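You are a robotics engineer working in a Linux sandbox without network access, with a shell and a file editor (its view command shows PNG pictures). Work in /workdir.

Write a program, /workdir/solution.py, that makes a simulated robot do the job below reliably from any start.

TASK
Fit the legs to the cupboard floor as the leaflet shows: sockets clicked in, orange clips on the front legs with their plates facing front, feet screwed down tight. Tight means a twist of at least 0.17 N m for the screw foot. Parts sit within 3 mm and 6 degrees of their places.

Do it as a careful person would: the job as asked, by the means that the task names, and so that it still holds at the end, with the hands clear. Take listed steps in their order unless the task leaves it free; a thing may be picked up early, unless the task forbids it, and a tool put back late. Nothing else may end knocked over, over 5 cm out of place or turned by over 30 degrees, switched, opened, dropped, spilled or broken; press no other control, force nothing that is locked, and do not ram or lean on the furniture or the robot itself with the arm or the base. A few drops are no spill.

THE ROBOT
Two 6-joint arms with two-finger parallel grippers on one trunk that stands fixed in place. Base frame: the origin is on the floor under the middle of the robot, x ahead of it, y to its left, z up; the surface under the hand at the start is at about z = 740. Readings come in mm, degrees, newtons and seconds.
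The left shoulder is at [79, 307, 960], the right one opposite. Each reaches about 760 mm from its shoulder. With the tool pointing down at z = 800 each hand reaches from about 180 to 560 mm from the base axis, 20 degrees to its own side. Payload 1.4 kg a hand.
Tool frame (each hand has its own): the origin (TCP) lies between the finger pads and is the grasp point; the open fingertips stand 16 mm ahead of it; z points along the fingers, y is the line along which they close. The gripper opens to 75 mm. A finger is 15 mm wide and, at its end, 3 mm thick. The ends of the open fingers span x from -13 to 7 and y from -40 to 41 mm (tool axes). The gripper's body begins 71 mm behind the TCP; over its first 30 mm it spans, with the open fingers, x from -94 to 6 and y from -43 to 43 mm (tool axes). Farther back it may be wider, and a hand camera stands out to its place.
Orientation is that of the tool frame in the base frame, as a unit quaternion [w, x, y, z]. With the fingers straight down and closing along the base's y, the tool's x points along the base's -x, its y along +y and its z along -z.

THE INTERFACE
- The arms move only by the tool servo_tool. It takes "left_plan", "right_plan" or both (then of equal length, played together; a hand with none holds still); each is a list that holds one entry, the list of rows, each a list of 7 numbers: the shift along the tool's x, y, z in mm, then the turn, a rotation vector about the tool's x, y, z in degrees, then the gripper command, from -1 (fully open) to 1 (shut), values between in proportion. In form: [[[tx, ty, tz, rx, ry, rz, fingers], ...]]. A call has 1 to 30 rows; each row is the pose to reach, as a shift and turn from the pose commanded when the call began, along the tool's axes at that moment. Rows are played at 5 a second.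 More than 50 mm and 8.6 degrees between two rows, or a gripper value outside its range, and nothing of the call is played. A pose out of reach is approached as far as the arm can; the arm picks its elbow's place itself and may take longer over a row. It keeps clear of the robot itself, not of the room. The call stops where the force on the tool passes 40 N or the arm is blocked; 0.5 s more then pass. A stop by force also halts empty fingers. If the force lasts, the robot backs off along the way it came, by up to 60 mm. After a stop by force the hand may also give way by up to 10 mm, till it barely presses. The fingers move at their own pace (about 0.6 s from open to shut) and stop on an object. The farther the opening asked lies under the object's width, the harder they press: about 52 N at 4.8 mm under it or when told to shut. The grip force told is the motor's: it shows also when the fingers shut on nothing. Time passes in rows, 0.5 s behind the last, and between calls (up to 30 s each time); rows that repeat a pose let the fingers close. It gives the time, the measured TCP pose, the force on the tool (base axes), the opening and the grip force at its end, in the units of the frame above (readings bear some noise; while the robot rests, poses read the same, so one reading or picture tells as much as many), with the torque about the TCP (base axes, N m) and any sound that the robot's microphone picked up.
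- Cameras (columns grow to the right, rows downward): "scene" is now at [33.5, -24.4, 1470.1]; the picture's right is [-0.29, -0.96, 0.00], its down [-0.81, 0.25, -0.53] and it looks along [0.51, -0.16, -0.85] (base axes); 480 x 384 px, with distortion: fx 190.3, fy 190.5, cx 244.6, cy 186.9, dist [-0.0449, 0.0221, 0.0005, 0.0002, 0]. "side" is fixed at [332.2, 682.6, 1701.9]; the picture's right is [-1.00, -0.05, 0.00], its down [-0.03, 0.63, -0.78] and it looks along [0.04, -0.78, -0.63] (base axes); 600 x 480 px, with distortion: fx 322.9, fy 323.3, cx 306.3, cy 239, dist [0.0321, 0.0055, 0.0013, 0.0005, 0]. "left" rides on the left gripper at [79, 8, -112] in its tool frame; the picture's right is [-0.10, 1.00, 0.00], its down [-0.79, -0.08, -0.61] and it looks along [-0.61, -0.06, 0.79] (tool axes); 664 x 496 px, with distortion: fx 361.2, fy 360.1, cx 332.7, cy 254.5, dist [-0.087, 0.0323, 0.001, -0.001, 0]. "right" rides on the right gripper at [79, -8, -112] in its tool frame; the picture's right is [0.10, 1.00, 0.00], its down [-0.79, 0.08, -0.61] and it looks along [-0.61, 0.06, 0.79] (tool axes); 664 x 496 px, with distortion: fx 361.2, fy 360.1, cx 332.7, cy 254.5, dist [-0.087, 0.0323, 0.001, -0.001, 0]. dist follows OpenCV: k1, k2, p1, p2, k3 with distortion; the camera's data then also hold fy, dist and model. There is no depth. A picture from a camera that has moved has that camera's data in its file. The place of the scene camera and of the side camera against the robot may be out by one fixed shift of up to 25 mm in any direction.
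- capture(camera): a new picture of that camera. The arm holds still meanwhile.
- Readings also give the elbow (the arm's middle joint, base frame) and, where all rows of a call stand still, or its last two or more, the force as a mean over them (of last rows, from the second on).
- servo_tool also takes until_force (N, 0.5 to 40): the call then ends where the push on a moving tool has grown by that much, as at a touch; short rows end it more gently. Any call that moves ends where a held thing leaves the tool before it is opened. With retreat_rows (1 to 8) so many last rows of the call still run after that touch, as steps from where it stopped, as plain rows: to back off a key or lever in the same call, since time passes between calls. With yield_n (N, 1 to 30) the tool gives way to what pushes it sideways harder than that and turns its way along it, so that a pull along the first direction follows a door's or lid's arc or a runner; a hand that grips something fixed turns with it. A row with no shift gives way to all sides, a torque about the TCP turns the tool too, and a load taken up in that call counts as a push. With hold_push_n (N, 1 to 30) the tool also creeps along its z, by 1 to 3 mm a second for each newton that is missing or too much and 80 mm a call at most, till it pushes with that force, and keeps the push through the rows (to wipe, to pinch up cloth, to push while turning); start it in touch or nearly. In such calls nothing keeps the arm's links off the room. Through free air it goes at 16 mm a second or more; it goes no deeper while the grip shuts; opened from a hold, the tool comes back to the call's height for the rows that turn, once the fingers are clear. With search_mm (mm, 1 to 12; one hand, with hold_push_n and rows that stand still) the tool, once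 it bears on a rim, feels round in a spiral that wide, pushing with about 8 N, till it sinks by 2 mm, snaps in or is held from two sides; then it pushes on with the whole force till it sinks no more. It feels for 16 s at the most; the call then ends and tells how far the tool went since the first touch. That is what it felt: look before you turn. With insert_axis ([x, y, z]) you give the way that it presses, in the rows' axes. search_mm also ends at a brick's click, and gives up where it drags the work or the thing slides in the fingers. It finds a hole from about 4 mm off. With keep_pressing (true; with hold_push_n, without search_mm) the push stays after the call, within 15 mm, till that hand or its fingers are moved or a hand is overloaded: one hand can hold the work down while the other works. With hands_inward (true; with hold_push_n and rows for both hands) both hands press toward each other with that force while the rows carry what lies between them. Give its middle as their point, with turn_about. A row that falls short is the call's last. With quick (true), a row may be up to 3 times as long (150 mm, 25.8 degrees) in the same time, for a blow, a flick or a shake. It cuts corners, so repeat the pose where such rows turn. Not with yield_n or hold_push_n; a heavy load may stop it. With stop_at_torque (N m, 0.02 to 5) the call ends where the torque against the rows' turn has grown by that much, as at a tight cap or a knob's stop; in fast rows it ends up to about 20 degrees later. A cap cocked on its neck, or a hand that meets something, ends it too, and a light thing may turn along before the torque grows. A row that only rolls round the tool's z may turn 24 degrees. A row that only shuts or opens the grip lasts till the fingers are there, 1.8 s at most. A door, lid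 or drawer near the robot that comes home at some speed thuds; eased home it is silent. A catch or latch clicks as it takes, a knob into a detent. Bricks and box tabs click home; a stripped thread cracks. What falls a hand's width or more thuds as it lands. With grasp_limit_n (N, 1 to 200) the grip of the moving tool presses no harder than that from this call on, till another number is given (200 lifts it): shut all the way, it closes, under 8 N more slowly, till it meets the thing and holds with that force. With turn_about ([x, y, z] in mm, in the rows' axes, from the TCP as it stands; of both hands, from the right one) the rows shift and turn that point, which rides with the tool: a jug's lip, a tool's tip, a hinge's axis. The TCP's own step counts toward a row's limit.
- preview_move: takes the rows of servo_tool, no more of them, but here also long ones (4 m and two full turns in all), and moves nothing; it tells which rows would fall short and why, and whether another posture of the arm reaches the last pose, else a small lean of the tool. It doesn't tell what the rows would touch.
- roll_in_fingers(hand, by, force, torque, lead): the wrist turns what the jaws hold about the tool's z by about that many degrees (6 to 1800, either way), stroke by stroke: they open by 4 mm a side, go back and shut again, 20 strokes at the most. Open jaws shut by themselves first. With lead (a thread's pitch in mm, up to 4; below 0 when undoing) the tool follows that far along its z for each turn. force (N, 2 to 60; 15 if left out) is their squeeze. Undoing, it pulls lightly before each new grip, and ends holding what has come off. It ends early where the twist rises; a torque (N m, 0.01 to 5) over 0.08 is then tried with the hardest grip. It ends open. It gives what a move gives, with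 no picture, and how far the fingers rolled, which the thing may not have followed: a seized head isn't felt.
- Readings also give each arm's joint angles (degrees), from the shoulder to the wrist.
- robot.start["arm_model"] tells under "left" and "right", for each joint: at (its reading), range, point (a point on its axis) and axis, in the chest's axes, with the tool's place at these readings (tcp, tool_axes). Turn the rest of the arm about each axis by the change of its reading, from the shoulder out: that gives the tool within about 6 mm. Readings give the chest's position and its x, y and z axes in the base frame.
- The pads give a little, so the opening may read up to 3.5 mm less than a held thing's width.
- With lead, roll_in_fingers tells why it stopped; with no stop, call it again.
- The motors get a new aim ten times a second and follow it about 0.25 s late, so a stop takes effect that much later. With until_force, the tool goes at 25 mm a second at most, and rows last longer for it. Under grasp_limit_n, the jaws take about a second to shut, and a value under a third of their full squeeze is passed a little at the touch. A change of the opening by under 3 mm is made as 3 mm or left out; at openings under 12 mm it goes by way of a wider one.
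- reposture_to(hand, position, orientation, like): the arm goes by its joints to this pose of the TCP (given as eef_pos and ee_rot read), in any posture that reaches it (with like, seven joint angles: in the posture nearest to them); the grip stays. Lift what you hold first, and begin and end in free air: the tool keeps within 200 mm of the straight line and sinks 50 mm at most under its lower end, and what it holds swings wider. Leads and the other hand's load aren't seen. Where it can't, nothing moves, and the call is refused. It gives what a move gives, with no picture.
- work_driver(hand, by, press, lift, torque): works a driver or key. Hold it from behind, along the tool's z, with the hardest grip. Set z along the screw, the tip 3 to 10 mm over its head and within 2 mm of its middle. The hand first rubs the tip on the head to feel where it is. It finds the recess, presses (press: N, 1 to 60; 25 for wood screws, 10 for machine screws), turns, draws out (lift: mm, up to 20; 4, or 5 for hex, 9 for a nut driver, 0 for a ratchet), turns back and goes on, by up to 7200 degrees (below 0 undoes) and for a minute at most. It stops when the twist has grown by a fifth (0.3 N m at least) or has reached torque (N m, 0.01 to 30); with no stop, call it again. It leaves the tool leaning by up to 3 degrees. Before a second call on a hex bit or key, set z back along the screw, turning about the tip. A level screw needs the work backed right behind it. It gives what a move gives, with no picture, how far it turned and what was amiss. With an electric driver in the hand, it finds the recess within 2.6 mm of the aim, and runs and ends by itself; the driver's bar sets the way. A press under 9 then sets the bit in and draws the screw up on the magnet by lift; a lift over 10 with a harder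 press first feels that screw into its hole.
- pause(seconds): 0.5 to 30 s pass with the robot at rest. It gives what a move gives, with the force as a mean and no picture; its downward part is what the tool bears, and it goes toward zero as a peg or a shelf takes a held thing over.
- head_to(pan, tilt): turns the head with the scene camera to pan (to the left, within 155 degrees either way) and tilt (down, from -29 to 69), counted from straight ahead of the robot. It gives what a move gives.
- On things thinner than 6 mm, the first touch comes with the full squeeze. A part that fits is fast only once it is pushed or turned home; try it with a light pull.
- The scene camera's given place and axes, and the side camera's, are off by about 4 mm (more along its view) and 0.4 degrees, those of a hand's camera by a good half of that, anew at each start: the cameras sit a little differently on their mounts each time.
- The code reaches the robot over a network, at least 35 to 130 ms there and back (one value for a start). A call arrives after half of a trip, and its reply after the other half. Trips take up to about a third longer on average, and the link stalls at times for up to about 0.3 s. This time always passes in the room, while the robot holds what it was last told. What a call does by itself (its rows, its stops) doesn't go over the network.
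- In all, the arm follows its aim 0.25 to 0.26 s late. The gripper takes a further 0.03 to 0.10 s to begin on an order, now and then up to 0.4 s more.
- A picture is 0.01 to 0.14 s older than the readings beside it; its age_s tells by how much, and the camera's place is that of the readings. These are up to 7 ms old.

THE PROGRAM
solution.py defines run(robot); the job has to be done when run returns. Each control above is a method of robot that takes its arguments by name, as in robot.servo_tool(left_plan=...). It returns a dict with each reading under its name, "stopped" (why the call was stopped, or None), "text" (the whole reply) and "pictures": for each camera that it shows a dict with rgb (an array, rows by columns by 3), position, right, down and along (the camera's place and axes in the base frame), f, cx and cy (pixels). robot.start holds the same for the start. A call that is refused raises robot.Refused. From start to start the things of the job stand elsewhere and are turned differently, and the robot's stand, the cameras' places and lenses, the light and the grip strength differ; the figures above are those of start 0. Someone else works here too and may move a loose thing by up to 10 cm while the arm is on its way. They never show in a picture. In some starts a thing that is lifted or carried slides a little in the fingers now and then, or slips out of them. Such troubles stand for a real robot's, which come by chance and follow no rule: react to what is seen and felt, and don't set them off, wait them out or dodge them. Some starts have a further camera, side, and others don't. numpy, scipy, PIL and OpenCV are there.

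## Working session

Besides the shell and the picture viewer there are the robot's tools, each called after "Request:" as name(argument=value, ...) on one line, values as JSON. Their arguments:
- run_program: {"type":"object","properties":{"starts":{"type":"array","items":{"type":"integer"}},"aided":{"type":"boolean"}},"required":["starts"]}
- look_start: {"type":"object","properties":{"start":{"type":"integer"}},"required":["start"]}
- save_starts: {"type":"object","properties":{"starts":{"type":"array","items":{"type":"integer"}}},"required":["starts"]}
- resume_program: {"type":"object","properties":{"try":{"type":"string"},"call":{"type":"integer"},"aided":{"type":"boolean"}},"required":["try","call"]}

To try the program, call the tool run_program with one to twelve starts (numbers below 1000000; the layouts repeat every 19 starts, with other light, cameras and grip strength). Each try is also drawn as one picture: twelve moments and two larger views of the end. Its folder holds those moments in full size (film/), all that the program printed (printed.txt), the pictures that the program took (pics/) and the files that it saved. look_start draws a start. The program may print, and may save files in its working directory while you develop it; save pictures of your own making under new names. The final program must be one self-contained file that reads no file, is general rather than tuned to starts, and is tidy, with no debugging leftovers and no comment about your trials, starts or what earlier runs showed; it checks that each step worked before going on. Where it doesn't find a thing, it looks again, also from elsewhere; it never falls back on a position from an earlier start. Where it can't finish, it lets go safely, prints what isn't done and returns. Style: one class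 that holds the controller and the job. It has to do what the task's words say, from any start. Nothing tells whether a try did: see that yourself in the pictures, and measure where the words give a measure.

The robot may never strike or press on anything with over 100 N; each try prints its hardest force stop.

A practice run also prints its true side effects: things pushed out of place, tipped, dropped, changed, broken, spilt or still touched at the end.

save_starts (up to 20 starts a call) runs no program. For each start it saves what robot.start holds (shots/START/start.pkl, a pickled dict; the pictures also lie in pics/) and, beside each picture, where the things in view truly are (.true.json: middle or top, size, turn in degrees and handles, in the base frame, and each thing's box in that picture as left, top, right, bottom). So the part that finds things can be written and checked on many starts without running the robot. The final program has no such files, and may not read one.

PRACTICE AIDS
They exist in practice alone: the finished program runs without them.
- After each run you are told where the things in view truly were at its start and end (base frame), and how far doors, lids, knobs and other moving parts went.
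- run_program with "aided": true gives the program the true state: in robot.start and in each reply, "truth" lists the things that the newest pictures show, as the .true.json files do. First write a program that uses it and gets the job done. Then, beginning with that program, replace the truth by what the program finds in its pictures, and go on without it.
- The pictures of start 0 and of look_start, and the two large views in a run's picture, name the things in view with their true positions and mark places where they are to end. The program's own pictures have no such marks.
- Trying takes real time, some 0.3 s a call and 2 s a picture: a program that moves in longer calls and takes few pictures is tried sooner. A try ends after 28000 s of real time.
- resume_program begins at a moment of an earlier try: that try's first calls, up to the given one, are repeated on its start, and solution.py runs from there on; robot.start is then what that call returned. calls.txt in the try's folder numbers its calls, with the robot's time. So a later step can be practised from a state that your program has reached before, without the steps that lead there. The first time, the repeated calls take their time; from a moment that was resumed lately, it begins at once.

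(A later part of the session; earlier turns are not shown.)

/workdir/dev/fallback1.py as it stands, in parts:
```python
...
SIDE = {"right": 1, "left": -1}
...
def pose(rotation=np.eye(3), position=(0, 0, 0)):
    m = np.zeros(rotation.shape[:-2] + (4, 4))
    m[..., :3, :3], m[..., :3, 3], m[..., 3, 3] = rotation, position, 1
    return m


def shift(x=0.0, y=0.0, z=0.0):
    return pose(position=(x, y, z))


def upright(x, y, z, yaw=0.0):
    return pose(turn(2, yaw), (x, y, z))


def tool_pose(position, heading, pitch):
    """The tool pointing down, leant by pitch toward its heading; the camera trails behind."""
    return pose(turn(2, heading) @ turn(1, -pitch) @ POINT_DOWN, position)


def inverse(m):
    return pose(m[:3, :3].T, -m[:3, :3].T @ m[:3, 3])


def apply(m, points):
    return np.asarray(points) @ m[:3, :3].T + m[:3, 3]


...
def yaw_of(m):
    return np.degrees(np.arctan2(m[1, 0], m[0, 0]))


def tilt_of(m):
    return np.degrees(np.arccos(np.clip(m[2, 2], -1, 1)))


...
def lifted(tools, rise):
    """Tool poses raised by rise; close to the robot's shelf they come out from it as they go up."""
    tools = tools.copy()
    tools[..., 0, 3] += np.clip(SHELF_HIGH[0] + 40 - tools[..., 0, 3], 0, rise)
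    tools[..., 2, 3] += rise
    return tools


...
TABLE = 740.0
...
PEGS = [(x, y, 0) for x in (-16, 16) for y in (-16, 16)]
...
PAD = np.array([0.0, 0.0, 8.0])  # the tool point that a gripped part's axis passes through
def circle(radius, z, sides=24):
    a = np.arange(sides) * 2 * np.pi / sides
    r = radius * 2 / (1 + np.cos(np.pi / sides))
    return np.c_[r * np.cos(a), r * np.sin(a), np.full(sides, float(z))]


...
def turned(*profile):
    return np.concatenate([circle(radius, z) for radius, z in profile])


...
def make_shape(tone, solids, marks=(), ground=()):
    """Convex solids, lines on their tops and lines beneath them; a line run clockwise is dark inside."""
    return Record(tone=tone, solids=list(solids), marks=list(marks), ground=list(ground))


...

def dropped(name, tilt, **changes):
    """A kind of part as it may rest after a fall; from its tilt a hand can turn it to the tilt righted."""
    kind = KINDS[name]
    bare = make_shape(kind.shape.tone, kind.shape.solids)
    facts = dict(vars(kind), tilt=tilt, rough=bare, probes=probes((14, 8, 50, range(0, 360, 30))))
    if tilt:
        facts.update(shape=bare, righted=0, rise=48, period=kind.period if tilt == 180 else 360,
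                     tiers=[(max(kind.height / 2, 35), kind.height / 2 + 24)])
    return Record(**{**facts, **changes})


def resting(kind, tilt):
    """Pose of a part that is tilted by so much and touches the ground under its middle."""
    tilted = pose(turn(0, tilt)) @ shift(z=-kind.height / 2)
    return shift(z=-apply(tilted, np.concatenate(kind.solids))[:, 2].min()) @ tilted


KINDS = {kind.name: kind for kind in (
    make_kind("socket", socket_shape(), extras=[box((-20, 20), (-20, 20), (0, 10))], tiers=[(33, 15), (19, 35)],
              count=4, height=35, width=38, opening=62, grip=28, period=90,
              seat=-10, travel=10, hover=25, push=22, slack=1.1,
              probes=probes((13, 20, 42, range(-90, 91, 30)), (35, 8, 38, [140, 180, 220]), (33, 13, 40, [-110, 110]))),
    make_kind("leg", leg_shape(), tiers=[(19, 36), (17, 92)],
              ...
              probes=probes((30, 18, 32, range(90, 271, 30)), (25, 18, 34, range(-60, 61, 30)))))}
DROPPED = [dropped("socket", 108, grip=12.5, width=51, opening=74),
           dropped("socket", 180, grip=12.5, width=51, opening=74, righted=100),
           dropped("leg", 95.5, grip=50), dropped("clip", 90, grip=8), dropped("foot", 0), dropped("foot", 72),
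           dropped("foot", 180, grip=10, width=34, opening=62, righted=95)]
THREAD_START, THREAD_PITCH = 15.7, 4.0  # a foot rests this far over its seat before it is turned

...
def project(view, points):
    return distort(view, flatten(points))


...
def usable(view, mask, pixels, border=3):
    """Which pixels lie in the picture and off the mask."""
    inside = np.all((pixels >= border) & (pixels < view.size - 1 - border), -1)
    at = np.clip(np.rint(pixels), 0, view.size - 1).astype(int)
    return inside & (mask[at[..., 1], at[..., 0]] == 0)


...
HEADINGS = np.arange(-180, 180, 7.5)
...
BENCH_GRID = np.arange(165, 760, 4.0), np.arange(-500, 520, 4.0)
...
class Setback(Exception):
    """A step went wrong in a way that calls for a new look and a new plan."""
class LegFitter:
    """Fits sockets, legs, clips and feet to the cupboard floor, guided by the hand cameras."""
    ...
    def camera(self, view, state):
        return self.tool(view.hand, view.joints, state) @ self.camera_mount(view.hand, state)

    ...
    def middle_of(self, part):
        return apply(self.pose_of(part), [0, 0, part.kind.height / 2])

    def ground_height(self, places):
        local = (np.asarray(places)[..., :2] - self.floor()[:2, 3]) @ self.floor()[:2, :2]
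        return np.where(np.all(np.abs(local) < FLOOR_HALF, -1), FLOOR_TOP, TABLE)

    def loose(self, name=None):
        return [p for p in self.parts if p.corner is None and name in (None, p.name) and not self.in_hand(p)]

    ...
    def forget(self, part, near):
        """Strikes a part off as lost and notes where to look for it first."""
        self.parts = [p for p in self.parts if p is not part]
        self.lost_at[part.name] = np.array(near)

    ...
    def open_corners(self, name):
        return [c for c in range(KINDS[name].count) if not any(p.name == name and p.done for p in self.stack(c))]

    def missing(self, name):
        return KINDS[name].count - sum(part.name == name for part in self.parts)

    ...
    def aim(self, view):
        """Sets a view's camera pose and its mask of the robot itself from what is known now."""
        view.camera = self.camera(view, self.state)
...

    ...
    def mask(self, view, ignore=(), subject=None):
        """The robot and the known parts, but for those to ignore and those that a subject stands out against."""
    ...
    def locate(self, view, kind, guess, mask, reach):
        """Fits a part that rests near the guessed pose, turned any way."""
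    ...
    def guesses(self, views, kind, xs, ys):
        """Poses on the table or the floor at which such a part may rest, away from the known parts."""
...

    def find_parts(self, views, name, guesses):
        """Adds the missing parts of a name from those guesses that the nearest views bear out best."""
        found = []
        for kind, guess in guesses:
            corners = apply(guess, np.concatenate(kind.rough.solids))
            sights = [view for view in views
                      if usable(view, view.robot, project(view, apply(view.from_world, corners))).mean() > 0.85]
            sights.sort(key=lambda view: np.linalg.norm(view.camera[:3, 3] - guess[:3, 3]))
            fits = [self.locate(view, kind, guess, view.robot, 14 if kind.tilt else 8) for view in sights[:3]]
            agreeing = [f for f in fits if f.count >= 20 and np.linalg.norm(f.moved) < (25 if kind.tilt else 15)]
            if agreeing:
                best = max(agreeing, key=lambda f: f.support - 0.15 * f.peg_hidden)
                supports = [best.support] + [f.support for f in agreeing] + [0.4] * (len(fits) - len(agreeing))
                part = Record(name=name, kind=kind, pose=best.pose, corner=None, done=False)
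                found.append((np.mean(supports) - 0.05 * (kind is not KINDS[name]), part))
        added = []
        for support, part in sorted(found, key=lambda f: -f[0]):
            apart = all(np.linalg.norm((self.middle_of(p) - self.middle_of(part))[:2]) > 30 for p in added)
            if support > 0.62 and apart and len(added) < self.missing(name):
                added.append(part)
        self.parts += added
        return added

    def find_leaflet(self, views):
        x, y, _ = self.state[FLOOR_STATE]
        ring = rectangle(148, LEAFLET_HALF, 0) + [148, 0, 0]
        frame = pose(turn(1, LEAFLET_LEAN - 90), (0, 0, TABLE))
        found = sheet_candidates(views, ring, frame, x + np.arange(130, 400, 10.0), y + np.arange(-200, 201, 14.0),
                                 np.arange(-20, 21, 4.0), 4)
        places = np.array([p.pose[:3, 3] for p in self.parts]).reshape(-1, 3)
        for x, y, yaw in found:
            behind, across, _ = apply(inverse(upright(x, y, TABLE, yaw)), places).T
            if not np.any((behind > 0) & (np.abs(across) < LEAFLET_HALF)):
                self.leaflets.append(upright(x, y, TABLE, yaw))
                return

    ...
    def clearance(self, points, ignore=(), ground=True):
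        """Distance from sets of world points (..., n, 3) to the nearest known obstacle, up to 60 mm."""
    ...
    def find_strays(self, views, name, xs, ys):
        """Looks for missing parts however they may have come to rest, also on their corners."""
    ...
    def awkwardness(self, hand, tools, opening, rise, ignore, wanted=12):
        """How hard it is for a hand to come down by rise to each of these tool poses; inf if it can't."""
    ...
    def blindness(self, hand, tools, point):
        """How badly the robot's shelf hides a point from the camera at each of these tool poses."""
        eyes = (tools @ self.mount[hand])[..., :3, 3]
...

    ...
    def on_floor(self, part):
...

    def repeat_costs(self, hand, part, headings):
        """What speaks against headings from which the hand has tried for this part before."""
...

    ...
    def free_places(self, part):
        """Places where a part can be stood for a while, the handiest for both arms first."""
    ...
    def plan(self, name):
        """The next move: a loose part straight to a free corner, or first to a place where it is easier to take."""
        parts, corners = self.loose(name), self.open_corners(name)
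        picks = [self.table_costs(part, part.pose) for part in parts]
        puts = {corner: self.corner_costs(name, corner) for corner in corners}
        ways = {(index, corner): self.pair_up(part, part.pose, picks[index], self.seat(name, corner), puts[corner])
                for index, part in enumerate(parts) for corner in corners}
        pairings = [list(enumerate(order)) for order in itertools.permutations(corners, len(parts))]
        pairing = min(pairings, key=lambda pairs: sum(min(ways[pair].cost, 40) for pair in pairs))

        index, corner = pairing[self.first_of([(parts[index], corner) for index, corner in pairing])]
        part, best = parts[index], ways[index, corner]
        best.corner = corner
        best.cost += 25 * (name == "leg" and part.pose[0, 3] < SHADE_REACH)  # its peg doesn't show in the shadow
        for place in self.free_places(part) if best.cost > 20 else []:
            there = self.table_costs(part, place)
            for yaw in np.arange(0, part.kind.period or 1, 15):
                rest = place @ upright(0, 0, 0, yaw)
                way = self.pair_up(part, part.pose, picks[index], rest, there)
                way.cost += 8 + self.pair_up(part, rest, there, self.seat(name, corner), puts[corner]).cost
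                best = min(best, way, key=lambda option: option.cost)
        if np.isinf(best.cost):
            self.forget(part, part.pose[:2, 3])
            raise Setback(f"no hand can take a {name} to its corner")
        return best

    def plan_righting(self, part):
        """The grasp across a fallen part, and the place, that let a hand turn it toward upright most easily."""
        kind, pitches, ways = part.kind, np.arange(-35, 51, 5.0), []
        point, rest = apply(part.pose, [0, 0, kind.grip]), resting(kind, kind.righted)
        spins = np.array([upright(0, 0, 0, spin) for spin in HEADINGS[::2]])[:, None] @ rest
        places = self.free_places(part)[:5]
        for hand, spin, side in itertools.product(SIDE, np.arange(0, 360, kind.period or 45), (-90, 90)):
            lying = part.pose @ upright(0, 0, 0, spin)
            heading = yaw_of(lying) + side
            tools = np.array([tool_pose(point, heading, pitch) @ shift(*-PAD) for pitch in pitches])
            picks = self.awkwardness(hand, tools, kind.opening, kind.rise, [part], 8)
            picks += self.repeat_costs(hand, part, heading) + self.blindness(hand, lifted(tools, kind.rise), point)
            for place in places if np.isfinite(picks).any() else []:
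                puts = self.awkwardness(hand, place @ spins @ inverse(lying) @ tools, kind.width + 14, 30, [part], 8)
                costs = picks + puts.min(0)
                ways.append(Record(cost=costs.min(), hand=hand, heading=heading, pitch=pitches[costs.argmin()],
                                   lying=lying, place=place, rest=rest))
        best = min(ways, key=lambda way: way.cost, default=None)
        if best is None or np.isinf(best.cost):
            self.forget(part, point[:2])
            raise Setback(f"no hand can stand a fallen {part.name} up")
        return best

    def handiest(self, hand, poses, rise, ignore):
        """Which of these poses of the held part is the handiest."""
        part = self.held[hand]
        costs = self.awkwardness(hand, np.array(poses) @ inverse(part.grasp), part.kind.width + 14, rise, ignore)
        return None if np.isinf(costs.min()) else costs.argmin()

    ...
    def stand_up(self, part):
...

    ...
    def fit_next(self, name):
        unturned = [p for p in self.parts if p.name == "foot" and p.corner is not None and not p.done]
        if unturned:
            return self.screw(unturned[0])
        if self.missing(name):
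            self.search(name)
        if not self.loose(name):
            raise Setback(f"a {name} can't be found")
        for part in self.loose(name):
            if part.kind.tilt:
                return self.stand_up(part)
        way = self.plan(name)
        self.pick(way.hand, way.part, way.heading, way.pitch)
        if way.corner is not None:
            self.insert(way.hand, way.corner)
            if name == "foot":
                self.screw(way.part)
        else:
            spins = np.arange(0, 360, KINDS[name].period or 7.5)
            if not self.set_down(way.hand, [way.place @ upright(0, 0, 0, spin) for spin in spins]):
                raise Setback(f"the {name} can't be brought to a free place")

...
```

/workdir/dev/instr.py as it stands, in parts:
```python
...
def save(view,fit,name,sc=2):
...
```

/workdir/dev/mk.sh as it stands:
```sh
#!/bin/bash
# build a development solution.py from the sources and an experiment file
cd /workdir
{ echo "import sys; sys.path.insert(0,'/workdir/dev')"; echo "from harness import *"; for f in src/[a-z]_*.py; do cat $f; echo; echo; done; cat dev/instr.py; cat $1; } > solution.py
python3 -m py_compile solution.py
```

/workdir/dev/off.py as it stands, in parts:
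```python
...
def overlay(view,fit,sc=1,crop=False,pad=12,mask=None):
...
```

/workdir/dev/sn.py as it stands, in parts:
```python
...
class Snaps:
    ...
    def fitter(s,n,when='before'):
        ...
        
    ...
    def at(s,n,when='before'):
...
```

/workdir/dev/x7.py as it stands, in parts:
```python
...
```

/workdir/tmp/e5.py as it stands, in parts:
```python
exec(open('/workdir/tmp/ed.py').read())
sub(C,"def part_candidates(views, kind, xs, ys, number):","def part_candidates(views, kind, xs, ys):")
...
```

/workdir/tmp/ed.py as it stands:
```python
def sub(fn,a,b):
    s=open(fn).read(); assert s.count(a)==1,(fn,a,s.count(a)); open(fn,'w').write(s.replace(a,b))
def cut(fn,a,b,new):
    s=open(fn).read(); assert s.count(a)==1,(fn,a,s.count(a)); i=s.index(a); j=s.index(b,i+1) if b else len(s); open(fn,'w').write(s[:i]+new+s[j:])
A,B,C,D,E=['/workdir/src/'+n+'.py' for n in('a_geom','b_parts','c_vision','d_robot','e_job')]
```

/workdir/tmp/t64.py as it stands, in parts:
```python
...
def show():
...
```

View /workdir/tmp/a.png

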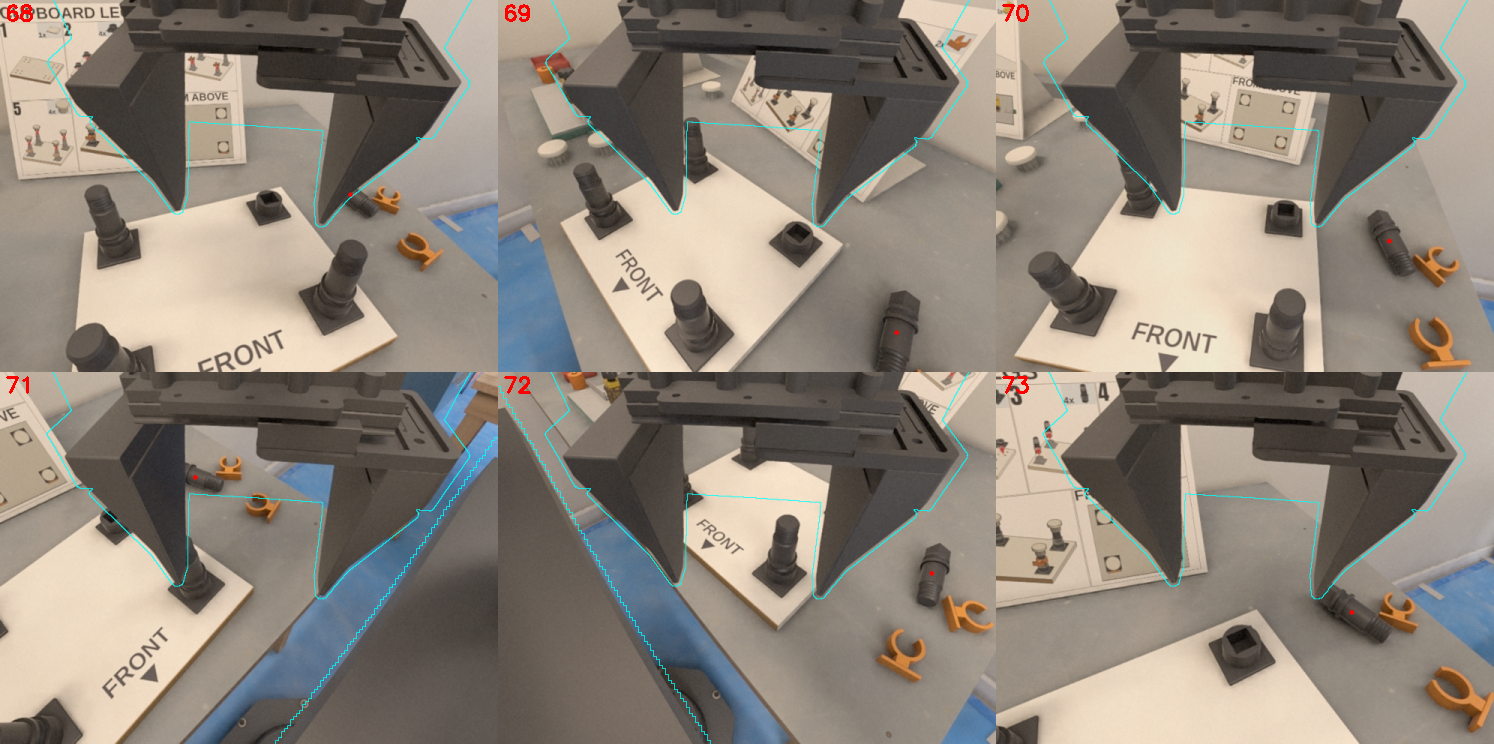

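```bash
cd /workdir && cat > tmp/t71.py <<'EOF'
exec(open('/workdir/dev/sn.py').read())
def test(run,st,name,c,ns):
    S=Snaps(run,st); V=[S.at(n,'after')[1] for n in ns]; f=S.fitter(ns[-1],'after')
    for v in V: v.ground_height=f.ground_height; f.aim(v)
    for k in [k for k in DROPPED if k.name==name]:
        G=f.guesses(V,k,*BENCH_GRID); M=[apply(g,[0,0,k.height/2]) for _,g in G]
        print(st,k.tilt,[m[:2].round().tolist() for m in M])
        for (kk,g),m in zip(G,M):
            if np.linalg.norm(m[:2]-c)<40:
                corners=apply(g,np.concatenate(k.rough.solids))
                for n,v in zip(ns,V):
                    u=usable(v,v.robot,project(v,apply(v.from_world,corners))).mean()
                    if u>.5:
                        r=f.locate(v,k,g,v.robot,14); print('  ',n,round(u,2),round(np.linalg.norm(v.camera[:3,3]-m)),round(r.support,2),r.count,r.moved.round(),round(yaw_of(r.pose)))
test(21,25,'leg',(501,-215),list(range(68,79)))
test(21,31,'leg',(566,-306),list(range(62,74)))
test(21,26,'socket',(408,225),list(range(49,60)))
EOF
python3 tmp/t71.py
```

```text
25 95.5 [[529.0, -200.0], [465.0, -224.0], [461.0, 120.0], [393.0, 312.0], [737.0, 144.0], [329.0, 168.0], [525.0, 388.0]]
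   69 1.0 370 0.37 112 [-10.  -5.  -0.] 117
   70 1.0 433 0.42 83 [-7. -9.  0.] 97
   72 1.0 454 0.39 74 [-5. -8.  0.] 108
   73 0.9 359 0.49 61 [ 5. -8.  0.] 78
   74 1.0 295 0.33 112 [-2. -8. -0.] 116
   75 1.0 294 0.33 122 [-3. -9.  0.] 115
   76 0.58 391 0.52 48 [-11.  -8.  -0.] -67
   68 1.0 460 0.48 63 [ 8.  2. -0.] 120
   69 0.55 339 0.53 70 [ 4. -1. -0.] -76
   70 1.0 404 0.38 106 [ 7. -8. -0.] -44
   72 1.0 408 0.48 77 [18.  3. -0.] 100
   73 1.0 348 0.44 110 [13. -2. -0.] -42
   75 0.51 274 0.52 60 [-2.  8. -0.] 27
   76 1.0 360 0.35 88 [ 11. -12.  -0.] -56
   77 1.0 397 0.56 96 [16. -2. -0.] 109
31 95.5 [[545.0, -284.0], [581.0, -344.0], [613.0, -68.0], [429.0, 236.0], [309.0, -120.0], [509.0, -340.0], [605.0, -128.0]]
   62 1.0 399 0.86 63 [ 23. -24.   0.] 28
   63 1.0 354 0.46 94 [18. -8. -0.] 28
   64 1.0 378 0.45 73 [16. -9. -0.] 26
   65 1.0 205 0.27 161 [ 7.  8. -0.] -161
   67 0.69 487 0.48 58 [ 12. -12.   0.] 34
   68 1.0 408 0.8 69 [ 19. -18.   0.] 27
   69 0.62 295 0.39 124 [11. -2. -0.] -158
   70 1.0 312 0.3 102 [10. -0.  0.] -158
   71 1.0 342 0.4 90 [16. -7.  0.] -166
   72 1.0 458 0.44 88 [ 14. -19.   0.] -165
26 108 [[405.0, 232.0], [333.0, 420.0], [309.0, 420.0], [285.0, 420.0], [613.0, 292.0], [165.0, -72.0], [169.0, -96.0]]
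   49 1.0 354 0.44 68 [ 5.  5. -0.] 137
   50 1.0 358 0.66 67 [  3. -16.   0.] 75
   51 1.0 354 0.67 72 [ -7. -13.   0.] 89
   53 0.92 503 0.66 62 [ 4. -5. -0.] -87
26 180 [[405.0, 232.0], [333.0, 420.0], [309.0, 420.0], [285.0, 420.0], [613.0, 292.0], [165.0, -72.0], [169.0, -96.0]]
   49 1.0 359 0.64 72 [ 6. -8.  0.] 2
   50 1.0 363 0.57 70 [ -2. -14.  -0.] 2
   51 1.0 359 0.49 67 [  9. -12.   0.] 3
   53 0.92 507 0.36 66 [  7. -10.   0.] 80
```

```bash
cd /workdir && cat > tmp/e1.py <<'EOF'
exec(open('/workdir/tmp/ed.py').read())
cut(D,"    def find_parts(self, views, name, guesses):","    def find_leaflet",'''    def weigh(self, views, kind, guess):
        """How well the nearest views bear out a guess, and the part that they show."""
        corners = apply(guess, np.concatenate(kind.rough.solids))
        sights = [view for view in views
                  if usable(view, view.robot, project(view, apply(view.from_world, corners))).mean() > 0.85]
        sights = sorted(sights, key=lambda view: np.linalg.norm(view.camera[:3, 3] - guess[:3, 3]))[:3]
        if kind.tilt and sights:  # the guess may lie at either end of a fallen part
            fits = [self.locate(view, kind, guess, self.mask(view), 40) for view in sights]
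            guess = shift(*max(fits, key=lambda f: f.support * min(f.count, 50)).moved) @ guess
        fits = [self.locate(view, kind, guess, self.mask(view) if kind.tilt else view.robot, 8) for view in sights]
        agreeing = [f for f in fits if f.count >= 20 and np.linalg.norm(f.moved) < 15]
        if not agreeing:
            return 0.0, None
        best = max(agreeing, key=lambda f: f.support - 0.15 * f.peg_hidden)
        supports = [best.support] + [f.support for f in agreeing] + [0.4] * (len(fits) - len(agreeing))
        part = Record(name=kind.name, kind=kind, pose=best.pose, corner=None, done=False)
        return np.mean(supports) - 0.05 * (kind is not KINDS[kind.name]), part

    def find_parts(self, views, name, guesses):
        """Adds the missing parts of a name from those guesses that the views bear out best."""
        added = []
        for support, part in sorted((self.weigh(views, *guess) for guess in guesses), key=lambda found: -found[0]):
            if support > 0.62 and self.missing(name):
                others = [self.middle_of(p) for p in self.parts if p.name == name]
                if all(np.linalg.norm((other - self.middle_of(part))[:2]) > 30 for other in others):
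                    self.parts.append(part)
                    added.append(part)
        return added

''')
EOF
python3 tmp/e1.py; cat > tmp/t72.py <<'EOF'
exec(open('/workdir/dev/sn.py').read())
_w=LegFitter.weigh; W=[]
def w(s,*a):
    r=_w(s,*a)
    if r[1] is not None: W.append((round(float(r[0]),2),s.middle_of(r[1])[:2].round().astype(int).tolist(),r[1].kind.tilt,round(yaw_of(r[1].pose))))
    return r
LegFitter.weigh=w
def test(run,st,name,c,sets):
    S=Snaps(run,st)
    for ns in sets:
        V=[S.at(n,'after')[1] for n in ns]; f=S.fitter(ns[-1],'after')
        f.parts=[p for p in f.parts if not(p.name==name and p.corner is None and (p.kind.tilt or name=='socket'))]
        for p in f.parts: p.kind=KINDS[p.name]
        for v in V: v.ground_height=f.ground_height; f.aim(v)
        t=time.time(); W.clear(); f.find_strays(V,name,*BENCH_GRID); print(st,c,ns[0],ns[-1],sorted(W)[::-1][:4],round(time.time()-t))
if __name__=='__main__':
    test(21,25,'leg',(501,-215),[range(68,71),range(71,79),range(79,87),range(87,95)])
    test(21,31,'leg',(566,-306),[range(62,65),range(62,66),range(66,74),range(88,96)])
    test(21,26,'socket',(408,225),[range(45,48),range(45,49),range(49,52),range(60,68),range(68,76)])
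    test(21,29,'leg',(311,-268),[range(62,65),range(65,73)])
EOF
python3 tmp/t72.py
```

```text
25 (501, -215) 68 70 [(0.57, [471, -253], 95.5, 30), (0.43, [504, -214], 95.5, 96), (0.42, [536, 161], 0, -6), (0.4, [497, -212], 95.5, 107)] 3
25 (501, -215) 71 78 [(0.68, [503, -218], 95.5, -70), (0.58, [503, -217], 95.5, -71), (0.52, [500, 224], 0, 29), (0.48, [492, 194], 0, 18)] 7
25 (501, -215) 79 86 [(0.67, [503, -210], 95.5, -60), (0.42, [185, 21], 0, -6), (0.41, [199, -389], 0, 29), (0.38, [361, 410], 95.5, -95)] 7
25 (501, -215) 87 94 [(0.67, [501, -218], 95.5, -71), (0.66, [502, -218], 95.5, -70), (0.49, [496, 189], 0, 9), (0.4, [471, -228], 0, 27)] 6
31 (566, -306) 62 64 [(0.87, [570, -307], 95.5, 27), (0.87, [570, -307], 95.5, 27), (0.87, [570, -307], 95.5, 27), (0.57, [376, 133], 0, 44)] 3
31 (566, -306) 62 65 [(0.85, [570, -307], 95.5, 27), (0.84, [570, -307], 95.5, 27), (0.57, [376, 133], 0, 41), (0.48, [373, 66], 0, 38)] 3
31 (566, -306) 66 73 [(0.77, [569, -306], 95.5, 29), (0.77, [569, -306], 95.5, 29), (0.55, [594, -85], 95.5, 3), (0.52, [419, 276], 95.5, -152)] 7
31 (566, -306) 88 95 [(0.82, [567, -310], 95.5, 28), (0.82, [567, -310], 95.5, 28), (0.81, [567, -310], 95.5, 28), (0.5, [595, -79], 95.5, 3)] 7
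26 (408, 225) 45 47 [(0.55, [394, 221], 180, 92), (0.54, [406, 224], 180, 5), (0.52, [410, 220], 0, 2), (0.52, [399, 221], 108, -168)] 4
26 (408, 225) 45 48 [(0.64, [414, 226], 108, -87), (0.52, [275, 406], 108, -2), (0.51, [168, 168], 180, 92), (0.5, [398, 218], 180, 2)] 5
26 (408, 225) 49 51 [(0.77, [259, -54], 0, 2), (0.67, [277, 407], 108, -1), (0.59, [286, 407], 108, -2), (0.58, [398, 219], 108, 89)] 4
26 (408, 225) 60 67 [(0.7, [409, 225], 108, -88), (0.58, [281, 409], 108, -1), (0.58, [180, 95], 108, -88), (0.53, [171, 103], 180, 2)] 4
26 (408, 225) 68 75 [(0.8, [412, 226], 108, -87), (0.7, [414, 188], 108, -84), (0.54, [411, 135], 0, 2), (0.5, [754, 191], 108, -75)] 5
29 (311, -268) 62 64 [(0.72, [309, -268], 95.5, 33), (0.71, [309, -268], 95.5, 33), (0.71, [309, -268], 95.5, 33), (0.54, [558, -104], 0, 83)] 5
29 (311, -268) 65 72 [(0.81, [312, -268], 95.5, 33), (0.73, [312, -268], 95.5, 33), (0.47, [176, -446], 0, 46), (0.42, [686, -160], 0, 59)] 6
```

```bash
cd /workdir && cat > tmp/t73.py <<'EOF'
exec(open('/workdir/dev/sn.py').read())
ims=[]
def test(run,st,k,c,ns):
    S=Snaps(run,st)
    for n in ns:
        f,v=S.at(n,'after'); g=shift(*c,TABLE)@resting(k,k.tilt)
        f.parts=[p for p in f.parts if np.linalg.norm(f.middle_of(p)[:2]-c)>25]
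        if usable(v,v.robot,project(v,apply(v.from_world,apply(g,np.concatenate(k.rough.solids))))).mean()<.85: continue
        r=f.locate(v,k,g,f.mask(v),10); im=overlay(v,r,3,True); im=cv2.resize(im,None,fx=240/max(im.shape),fy=240/max(im.shape),interpolation=cv2.INTER_AREA)
        o=np.zeros((240,240,3),np.uint8); o[:im.shape[0],:im.shape[1]]=im; cv2.putText(o,f'{n} {r.support:.2f}',(3,16),0,.55,(255,255,0),2); ims.append(o)
test(21,25,DROPPED[2],(502,-216),[70,72,73,74,75,77,79,80,81,82,83,84])
test(21,26,DROPPED[0],(410,225),[45,46,47,48,49,50,51,60,61,62,63,64,65,66,67,68,69,70])
while len(ims)%6: ims.append(ims[0]*0)
Image.fromarray(np.concatenate([np.concatenate(ims[i:i+6],1) for i in range(0,len(ims),6)])).save('tmp/a.png')
EOF
python3 tmp/t73.py
```

```text
(no output)
```

View /workdir/tmp/a.png

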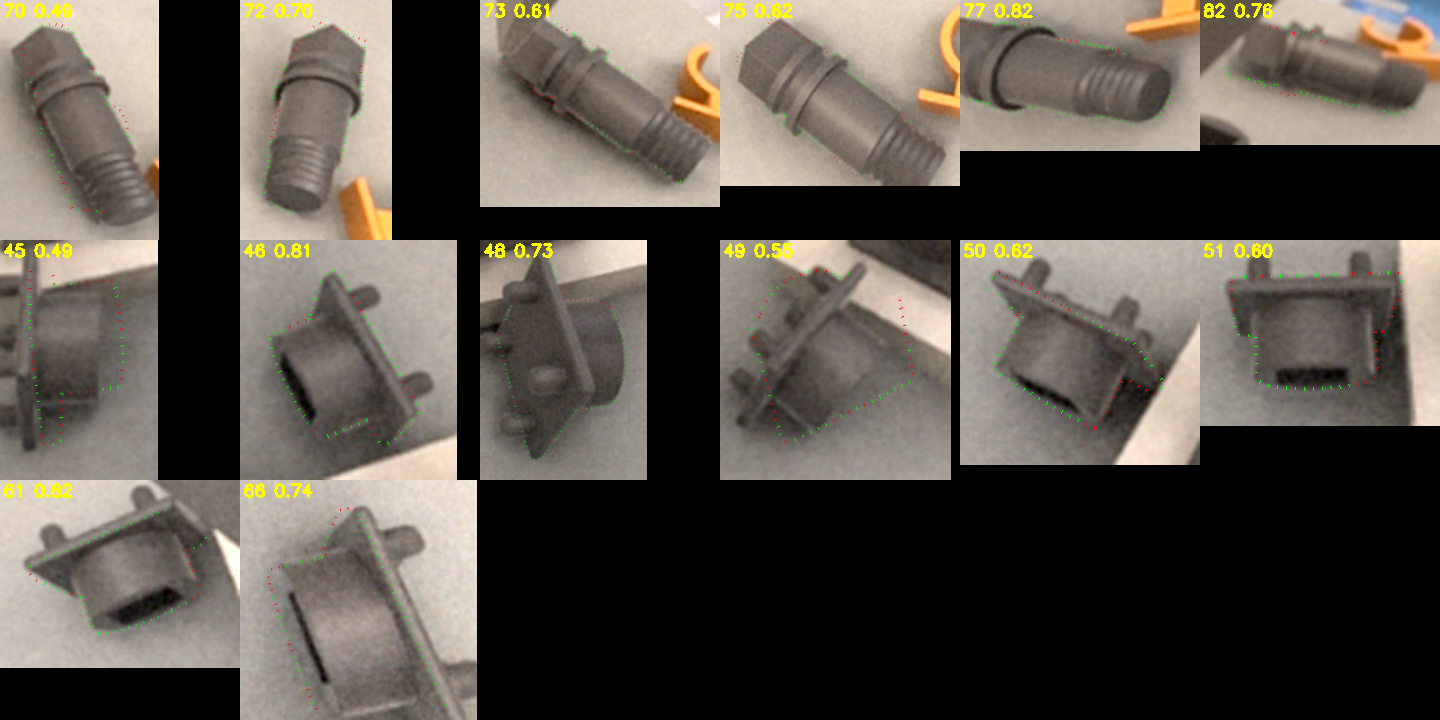

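```bash
cd /workdir && cat > tmp/e2.py <<'EOF'
exec(open('/workdir/tmp/ed.py').read())
sub(B,'''def dropped(name, tilt, **changes):
    """A kind of part as it may rest after a fall; from its tilt a hand can turn it to the tilt righted."""
    kind = KINDS[name]
    bare = make_shape(kind.shape.tone, kind.shape.solids)
''','''def dropped(name, tilt, **changes):
    """A kind of part as it may rest after a fall; from its tilt a hand can turn it to the tilt righted."""
    kind = KINDS[name]
    pegs = [turned((3.9, 0), (3.9, 10)) + peg for peg in PEGS if name == "socket"]
    bare = make_shape(kind.shape.tone, kind.shape.solids + pegs)
''')
cut(E,"    def plan_righting(self, part):","    def handiest",'''    def plan_righting(self, part):
        """The grasp across a fallen part and a place to turn it toward upright, or else to lay it more handily."""
        kind, pitches, ways = part.kind, np.arange(-35, 51, 5.0), []
        point = apply(part.pose, [0, 0, kind.grip])
        spins = np.array([upright(0, 0, 0, spin) for spin in HEADINGS[::2]])[:, None]
        ends = list(itertools.product(self.free_places(part)[:5], (kind.righted, kind.tilt)))
        for hand, spin, side in itertools.product(SIDE, np.arange(0, 360, kind.period or 45), (-90, 90)):
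            lying = part.pose @ upright(0, 0, 0, spin)
            heading = yaw_of(lying) + side
            tools = np.array([tool_pose(point, heading, pitch) @ shift(*-PAD) for pitch in pitches])
            picks = self.awkwardness(hand, tools, kind.opening, kind.rise, [part], 8)
            picks += self.repeat_costs(hand, part, heading) + self.blindness(hand, lifted(tools, kind.rise), point)
            for place, tilt in ends if np.isfinite(picks).any() else []:
                rest = resting(kind, tilt)
                puts = place @ spins @ rest @ inverse(lying) @ tools
                costs = picks + self.awkwardness(hand, puts, kind.width + 14, 30, [part], 8).min(0)
                ways.append(Record(cost=costs.min() + 35 * (tilt == kind.tilt), hand=hand, heading=heading,
                                   pitch=pitches[costs.argmin()], lying=lying, place=place, rest=rest))
        best = min(ways, key=lambda way: way.cost, default=None)
        if best is None or np.isinf(best.cost):
            self.forget(part, point[:2])
            raise Setback(f"no hand can stand a fallen {part.name} up")
        return best

''')
EOF
python3 tmp/e2.py; cat > tmp/t74.py <<'EOF'
exec(open('/workdir/dev/sn.py').read())
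ki=int(sys.argv[1]); N=int(sys.argv[2]); k=DROPPED[ki]; rng=np.random.default_rng(1)
S=Snaps(21,29); n={'socket':30,'leg':61}.get(k.name)
if n is None:
    n=next(n for n in sorted(S.R) if sum(p.name==k.name and p.corner is not None for p in S.fitter(n).parts)==1)
for i in range(N):
    f=S.fitter(n,'after'); f.held={h:None for h in SIDE}; f.parts=[p for p in f.parts if not p.kind.tilt]; f.tried=[]
    for p in f.parts: p.kind=KINDS[p.name]
    while True:
        c=np.array([rng.uniform(220,580),rng.uniform(-330,330),0]); c[2]=f.ground_height(c)
        if f.clearance(c[None]+[0,0,15],ground=False)>(50 if k.name=='leg' else 36) and np.all(f.ground_height(c+circle(30,0,12))==c[2]): break
    yaw=rng.uniform(-180,180); p=Record(name=k.name,kind=k,pose=upright(*c,yaw)@resting(k,k.tilt),corner=None,done=False); f.parts.append(p); out=[]; t=time.time()
    for step in range(3):
        try: w=f.plan_righting(p)
        except Setback: out.append('FAIL'); break
        relay=abs(tilt_of(w.rest)-k.tilt)<1; out.append((w.hand[0],int(w.pitch),round(float(w.cost)),'relay' if relay else 'up',w.place[:2,3].round().astype(int).tolist()))
        if not relay: break
        f.tried.append((w.hand,w.heading,p.pose[:3,3]))
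        p.grasp=inverse(tool_pose(apply(w.lying,[0,0,k.grip]),w.heading,w.pitch)@shift(*-PAD))@w.lying; f.held[w.hand]=p
        P=[w.place@upright(0,0,0,s)@w.rest for s in HEADINGS]; p.pose=P[f.handiest(w.hand,P,30,[])]; f.held[w.hand]=None
    print(k.name,k.tilt,c.round().astype(int),round(yaw),out,round(time.time()-t))
EOF
(python3 tmp/t74.py 0 14 > tmp/o1.txt &  python3 tmp/t74.py 2 14 > tmp/o2.txt; wait); cat tmp/o1.txt tmp/o2.txt
```

```text
socket 108 [332 -51 758] 118 [('r', 20, 36, 'relay', [422, -29]), ('r', 25, 36, 'relay', [422, -29]), ('l', -5, 37, 'relay', [240, 80])] 2
socket 108 [367  33 758] -170 [('l', 25, 36, 'relay', [422, -29]), ('l', 35, 36, 'relay', [422, -29]), ('r', 0, 37, 'relay', [240, 0])] 2
socket 108 [329 -31 758] -132 [('l', 30, 36, 'relay', [422, -29]), ('l', 35, 36, 'relay', [422, -29]), ('r', 0, 37, 'relay', [240, 0])] 2
socket 108 [321 -10 758] 173 [('r', 20, 36, 'relay', [422, -29]), ('r', 25, 36, 'relay', [422, -29]), ('l', -5, 37, 'relay', [240, 80])] 2
socket 108 [234  19 740] -15 [('l', -35, 55, 'relay', [422, -29]), ('r', 25, 36, 'relay', [422, -29]), ('l', -5, 37, 'relay', [240, 80])] 2
socket 108 [242  93 740] 127 [('l', -5, 36, 'relay', [240, 80]), ('r', -5, 36, 'relay', [240, -80]), ('r', -10, 36, 'relay', [240, -80])] 2
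socket 108 [ 289 -276  740] 128 ['FAIL'] 0
socket 108 [530 249 740] -10 [('l', -5, 37, 'relay', [240, 80]), ('l', 0, 36, 'relay', [240, 80]), ('r', 0, 36, 'relay', [240, 0])] 2
socket 108 [ 319 -325  740] 52 [('r', -5, 36, 'relay', [240, -80]), ('r', -10, 36, 'relay', [240, -80]), ('l', 0, 36, 'relay', [240, 80])] 1
socket 108 [479 221 740] -79 [('l', 25, 36, 'relay', [422, -29]), ('l', 35, 36, 'relay', [422, -29]), ('r', 0, 37, 'relay', [240, 0])] 2
socket 108 [510 306 740] -126 [('l', 30, 36, 'relay', [422, -29]), ('l', 35, 36, 'relay', [422, -29]), ('r', 0, 37, 'relay', [240, 0])] 2
socket 108 [372  59 758] -171 [('l', 25, 36, 'relay', [422, -29]), ('l', 35, 36, 'relay', [422, -29]), ('r', 0, 37, 'relay', [240, 0])] 2
socket 108 [518 254 740] 58 [('l', 30, 36, 'relay', [422, -29]), ('l', 35, 36, 'relay', [422, -29]), ('r', -5, 37, 'relay', [240, -80])] 2
socket 108 [334 126 758] -116 [('l', 25, 36, 'relay', [422, -29]), ('l', 35, 36, 'relay', [422, -29]), ('r', 0, 37, 'relay', [240, 0])] 2
leg 95.5 [491  25 758] -61 [('l', -35, 4, 'up', [422, -30])] 1
leg 95.5 [573 305 740] 81 [('l', 35, 36, 'relay', [422, -30]), ('r', 40, 10, 'up', [422, -30])] 1
leg 95.5 [441 275 740] -166 [('l', 40, 10, 'up', [422, -30])] 1
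leg 95.5 [410 -27 758] -158 [('r', -25, 6, 'up', [422, -30])] 1
leg 95.5 [451 233 740] 33 [('l', 20, 36, 'relay', [422, 20]), ('r', -20, 27, 'up', [422, -30])] 1
leg 95.5 [314 224 740] 3 [('r', 45, 12, 'up', [422, 20])] 1
leg 95.5 [273 211 740] 66 ['FAIL'] 0
leg 95.5 [249 234 740] 130 [('l', -20, 16, 'up', [423, 70])] 0
leg 95.5 [ 319 -325  740] 52 [('r', -35, 2, 'up', [423, 70])] 0
leg 95.5 [479 221 740] -79 [('l', 45, 4, 'up', [422, -30])] 0
leg 95.5 [510 306 740] -126 [('l', 40, 5, 'up', [422, -30])] 0
leg 95.5 [394 261 740] -28 [('l', -25, 7, 'up', [423, 70])] 1
leg 95.5 [462 277 740] 118 [('l', -20, 24, 'up', [423, 70])] 0
leg 95.5 [296 219 740] -157 [('l', 45, 6, 'up', [422, -30])] 1
```

```bash
cd /workdir && cat > tmp/e3.py <<'EOF'
exec(open('/workdir/tmp/ed.py').read())
cut(B,"DROPPED = [","THREAD_START,",'''BY_PLATE = dict(grip=12.5, width=51, opening=74)
DROPPED = [dropped("socket", 108, 30, **BY_PLATE), dropped("socket", 180, 112, **BY_PLATE),
           dropped("leg", 95.5, 0, grip=50), dropped("socket", 63, 15, **BY_PLATE), dropped("clip", 90, 30, grip=8),
           dropped("foot", 0, 0), dropped("foot", 72, 20), dropped("foot", 180, 100, grip=10, width=34, opening=62)]
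''')
sub(B,'''def dropped(name, tilt, **changes):
    """A kind of part as it may rest after a fall; from its tilt a hand can turn it to the tilt righted."""''','''def dropped(name, tilt, righted, **changes):
    """A kind of part as it may rest after a fall. Let go at the tilt righted, it rolls on toward upright."""''')
sub(B,"righted=0, rise=48","righted=righted, rise=48")
EOF
python3 tmp/e3.py; (for k in 0 1 3; do python3 tmp/t74.py $k 8; done > tmp/o1.txt &  for k in 4 6 7; do python3 tmp/t74.py $k 8; done > tmp/o2.txt; wait); cat tmp/o1.txt tmp/o2.txt | cut -c1-150
```

```text
socket 108 [332 -51 758] 118 [('l', -25, 3, 'up', [422, -29])] 1
socket 108 [367  33 758] -170 [('l', 40, 3, 'up', [422, -29])] 1
socket 108 [329 -31 758] -132 [('r', -25, 2, 'up', [422, -29])] 1
socket 108 [321 -10 758] 173 [('l', 40, 3, 'up', [422, -29])] 1
socket 108 [234  19 740] -15 [('l', -35, 55, 'relay', [422, -29]), ('r', 25, 36, 'relay', [422, -29]), ('l', -15, 13, 'up', [422, -29])] 2
socket 108 [242  93 740] 127 [('l', -25, 2, 'up', [422, -29])] 1
socket 108 [ 289 -276  740] 128 ['FAIL'] 0
socket 108 [530 249 740] -10 [('l', -25, 2, 'up', [422, -29])] 1
socket 180 [332 -51 758] 118 [('l', 50, 2, 'up', [240, 80])] 4
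socket 180 [367  33 758] -170 [('r', 45, 2, 'up', [240, -80])] 3
socket 180 [329 -31 758] -132 [('l', 50, 2, 'up', [240, 80])] 4
socket 180 [321 -10 758] 173 [('r', -15, 2, 'up', [422, -29])] 3
socket 180 [234  19 740] -15 [('r', -15, 2, 'up', [422, -29])] 3
socket 180 [242  93 740] 127 [('l', -15, 1, 'up', [422, -29])] 4
socket 180 [ 289 -276  740] 128 [('r', -20, 2, 'up', [422, -29])] 1
socket 180 [530 249 740] -10 [('l', 45, 2, 'up', [240, 80])] 2
socket 63 [332 -51 758] 118 [('r', 0, 1, 'up', [422, -29])] 1
socket 63 [367  33 758] -170 [('l', 30, 2, 'up', [240, 160])] 1
socket 63 [329 -31 758] -132 [('l', 35, 1, 'up', [240, 160])] 1
socket 63 [321 -10 758] 173 [('r', 0, 2, 'up', [422, -29])] 1
socket 63 [234  19 740] -15 [('l', -35, 55, 'relay', [422, -29]), ('r', 0, 2, 'up', [422, -29])] 1
socket 63 [242  93 740] 127 [('l', -10, 1, 'up', [422, -29])] 1
socket 63 [ 289 -276  740] 128 ['FAIL'] 0
socket 63 [530 249 740] -10 [('l', -5, 2, 'up', [422, -29])] 1
clip 90 [272 296 740] -68 [('l', -5, 36, 'relay', [240, 80]), ('l', 0, 36, 'relay', [240, 80]), ('r', -5, 37, 'relay', [240, 0])] 3
clip 90 [372 216 740] -33 [('l', 25, 6, 'up', [423, 71])] 1
clip 90 [491  25 758] -61 [('r', 30, 2, 'up', [421, -29])] 1
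clip 90 [ 365 -196  740] -86 [('r', 30, 2, 'up', [421, -29])] 1
clip 90 [441 275 740] -166 [('l', -20, 2, 'up', [421, -29])] 1
clip 90 [410 -27 758] -158 [('r', -10, 2, 'up', [423, 71])] 1
clip 90 [451 233 740] 33 [('l', 0, 3, 'up', [422, 21])] 0
clip 90 [314 224 740] 3 [('r', 35, 11, 'up', [421, -29])] 1
foot 72 [272 296 740] -68 [('l', 5, 12, 'up', [240, 160])] 0
foot 72 [372 216 740] -33 [('l', 10, 3, 'up', [240, 160])] 1
foot 72 [ 418 -312  740] 91 [('r', -10, 3, 'up', [280, -200])] 0
foot 72 [ 383 -242  740] -35 [('r', 20, 2, 'up', [240, -160])] 1
foot 72 [ 406 -254  740] 44 [('r', -25, 3, 'up', [280, -200])] 1
foot 72 [ 550 -304  740] 10 [('r', 10, 3, 'up', [240, -160])] 1
foot 72 [ 385 -289  740] 51 [('r', -20, 3, 'up', [280, -200])] 0
foot 72 [314 224 740] 3 [('r', 50, 6, 'up', [240, 0])] 1
foot 180 [272 296 740] -68 [('l', 40, 4, 'up', [240, 160])] 4
foot 180 [372 216 740] -33 [('l', 40, 3, 'up', [240, 160])] 5
foot 180 [ 418 -312  740] 91 [('r', 40, 2, 'up', [240, -160])] 4
foot 180 [ 383 -242  740] -35 [('l', 50, 2, 'up', [240, 160])] 5
foot 180 [ 406 -254  740] 44 [('r', 40, 3, 'up', [240, -160])] 5
foot 180 [ 550 -304  740] 10 [('r', 50, 2, 'up', [240, -160])] 4
foot 180 [ 385 -289  740] 51 [('r', 40, 3, 'up', [240, -160])] 5
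foot 180 [314 224 740] 3 [('l', 40, 3, 'up', [240, 160])] 5
```

```bash
cd /workdir && cat > tmp/e4.py <<'EOF'
exec(open('/workdir/tmp/ed.py').read())
sub(E,'''        for part in self.loose(name):
            if part.kind.tilt:
                return self.stand_up(part)
''','''        for part in self.loose(name):
            if part.kind.tilt and (self.on_floor(part) or all(p.kind.tilt for p in self.loose(name))):
                return self.stand_up(part)
''')
sub(E,'''        parts, corners = self.loose(name), self.open_corners(name)
''','''        parts, corners = [p for p in self.loose(name) if not p.kind.tilt], self.open_corners(name)
''')
EOF
python3 tmp/e4.py; sed -i 's/test(21,25,.leg.,(501,-215),\[range(68,71),/test(21,25,"leg",(501,-215),[/' tmp/t72.py; python3 tmp/t72.py | grep ^26; python3 tmp/t40.py 20 28 40 | tail -12 | cut -c1-200; dev/mk.sh dev/x7.py
```

```text
26 (408, 225) 45 47 [(0.75, [414, 226], 108, -86), (0.52, [410, 220], 0, 2), (0.5, [395, 219], 63, -102), (0.48, [398, 218], 180, 2)] 8
26 (408, 225) 45 48 [(0.72, [414, 226], 108, -86), (0.62, [165, 225], 63, -152), (0.49, [410, 220], 0, 2), (0.49, [168, 168], 180, 2)] 9
26 (408, 225) 49 51 [(0.77, [259, -54], 0, 2), (0.64, [413, 225], 108, -87), (0.55, [398, 219], 180, 3), (0.49, [409, 229], 63, -178)] 8
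26 (408, 225) 60 67 [(0.77, [411, 225], 108, -87), (0.65, [413, 226], 108, -87), (0.56, [391, 221], 63, -87), (0.53, [171, 103], 180, 2)] 8
26 (408, 225) 68 75 [(0.94, [412, 228], 108, -87), (0.93, [412, 228], 108, -87), (0.54, [411, 135], 0, 2), (0.51, [735, 192], 63, -89)] 6
28 True [ 0.9  0.1 -0.3] l2/-0 l3/-1 l2/0 l4/-2 s1/-0 s1/-0 s1/-0 s1/-0 c3/1 c4/-0 f3/0 f2/-0 f3/-0 f2/-0 leaflets 2 jig [387.9 438.8] 13s
40 True [-1.2  2.5  0.3] l1/-2 l1/-0 l4/0 l2/-2 s4/0 s5/0 s4/0 s4/1 c3/0 c2/0 f5/-0 f4/-0 f6/-0 f3/0 leaflets 2 jig [286.6 386.8] 12s
```

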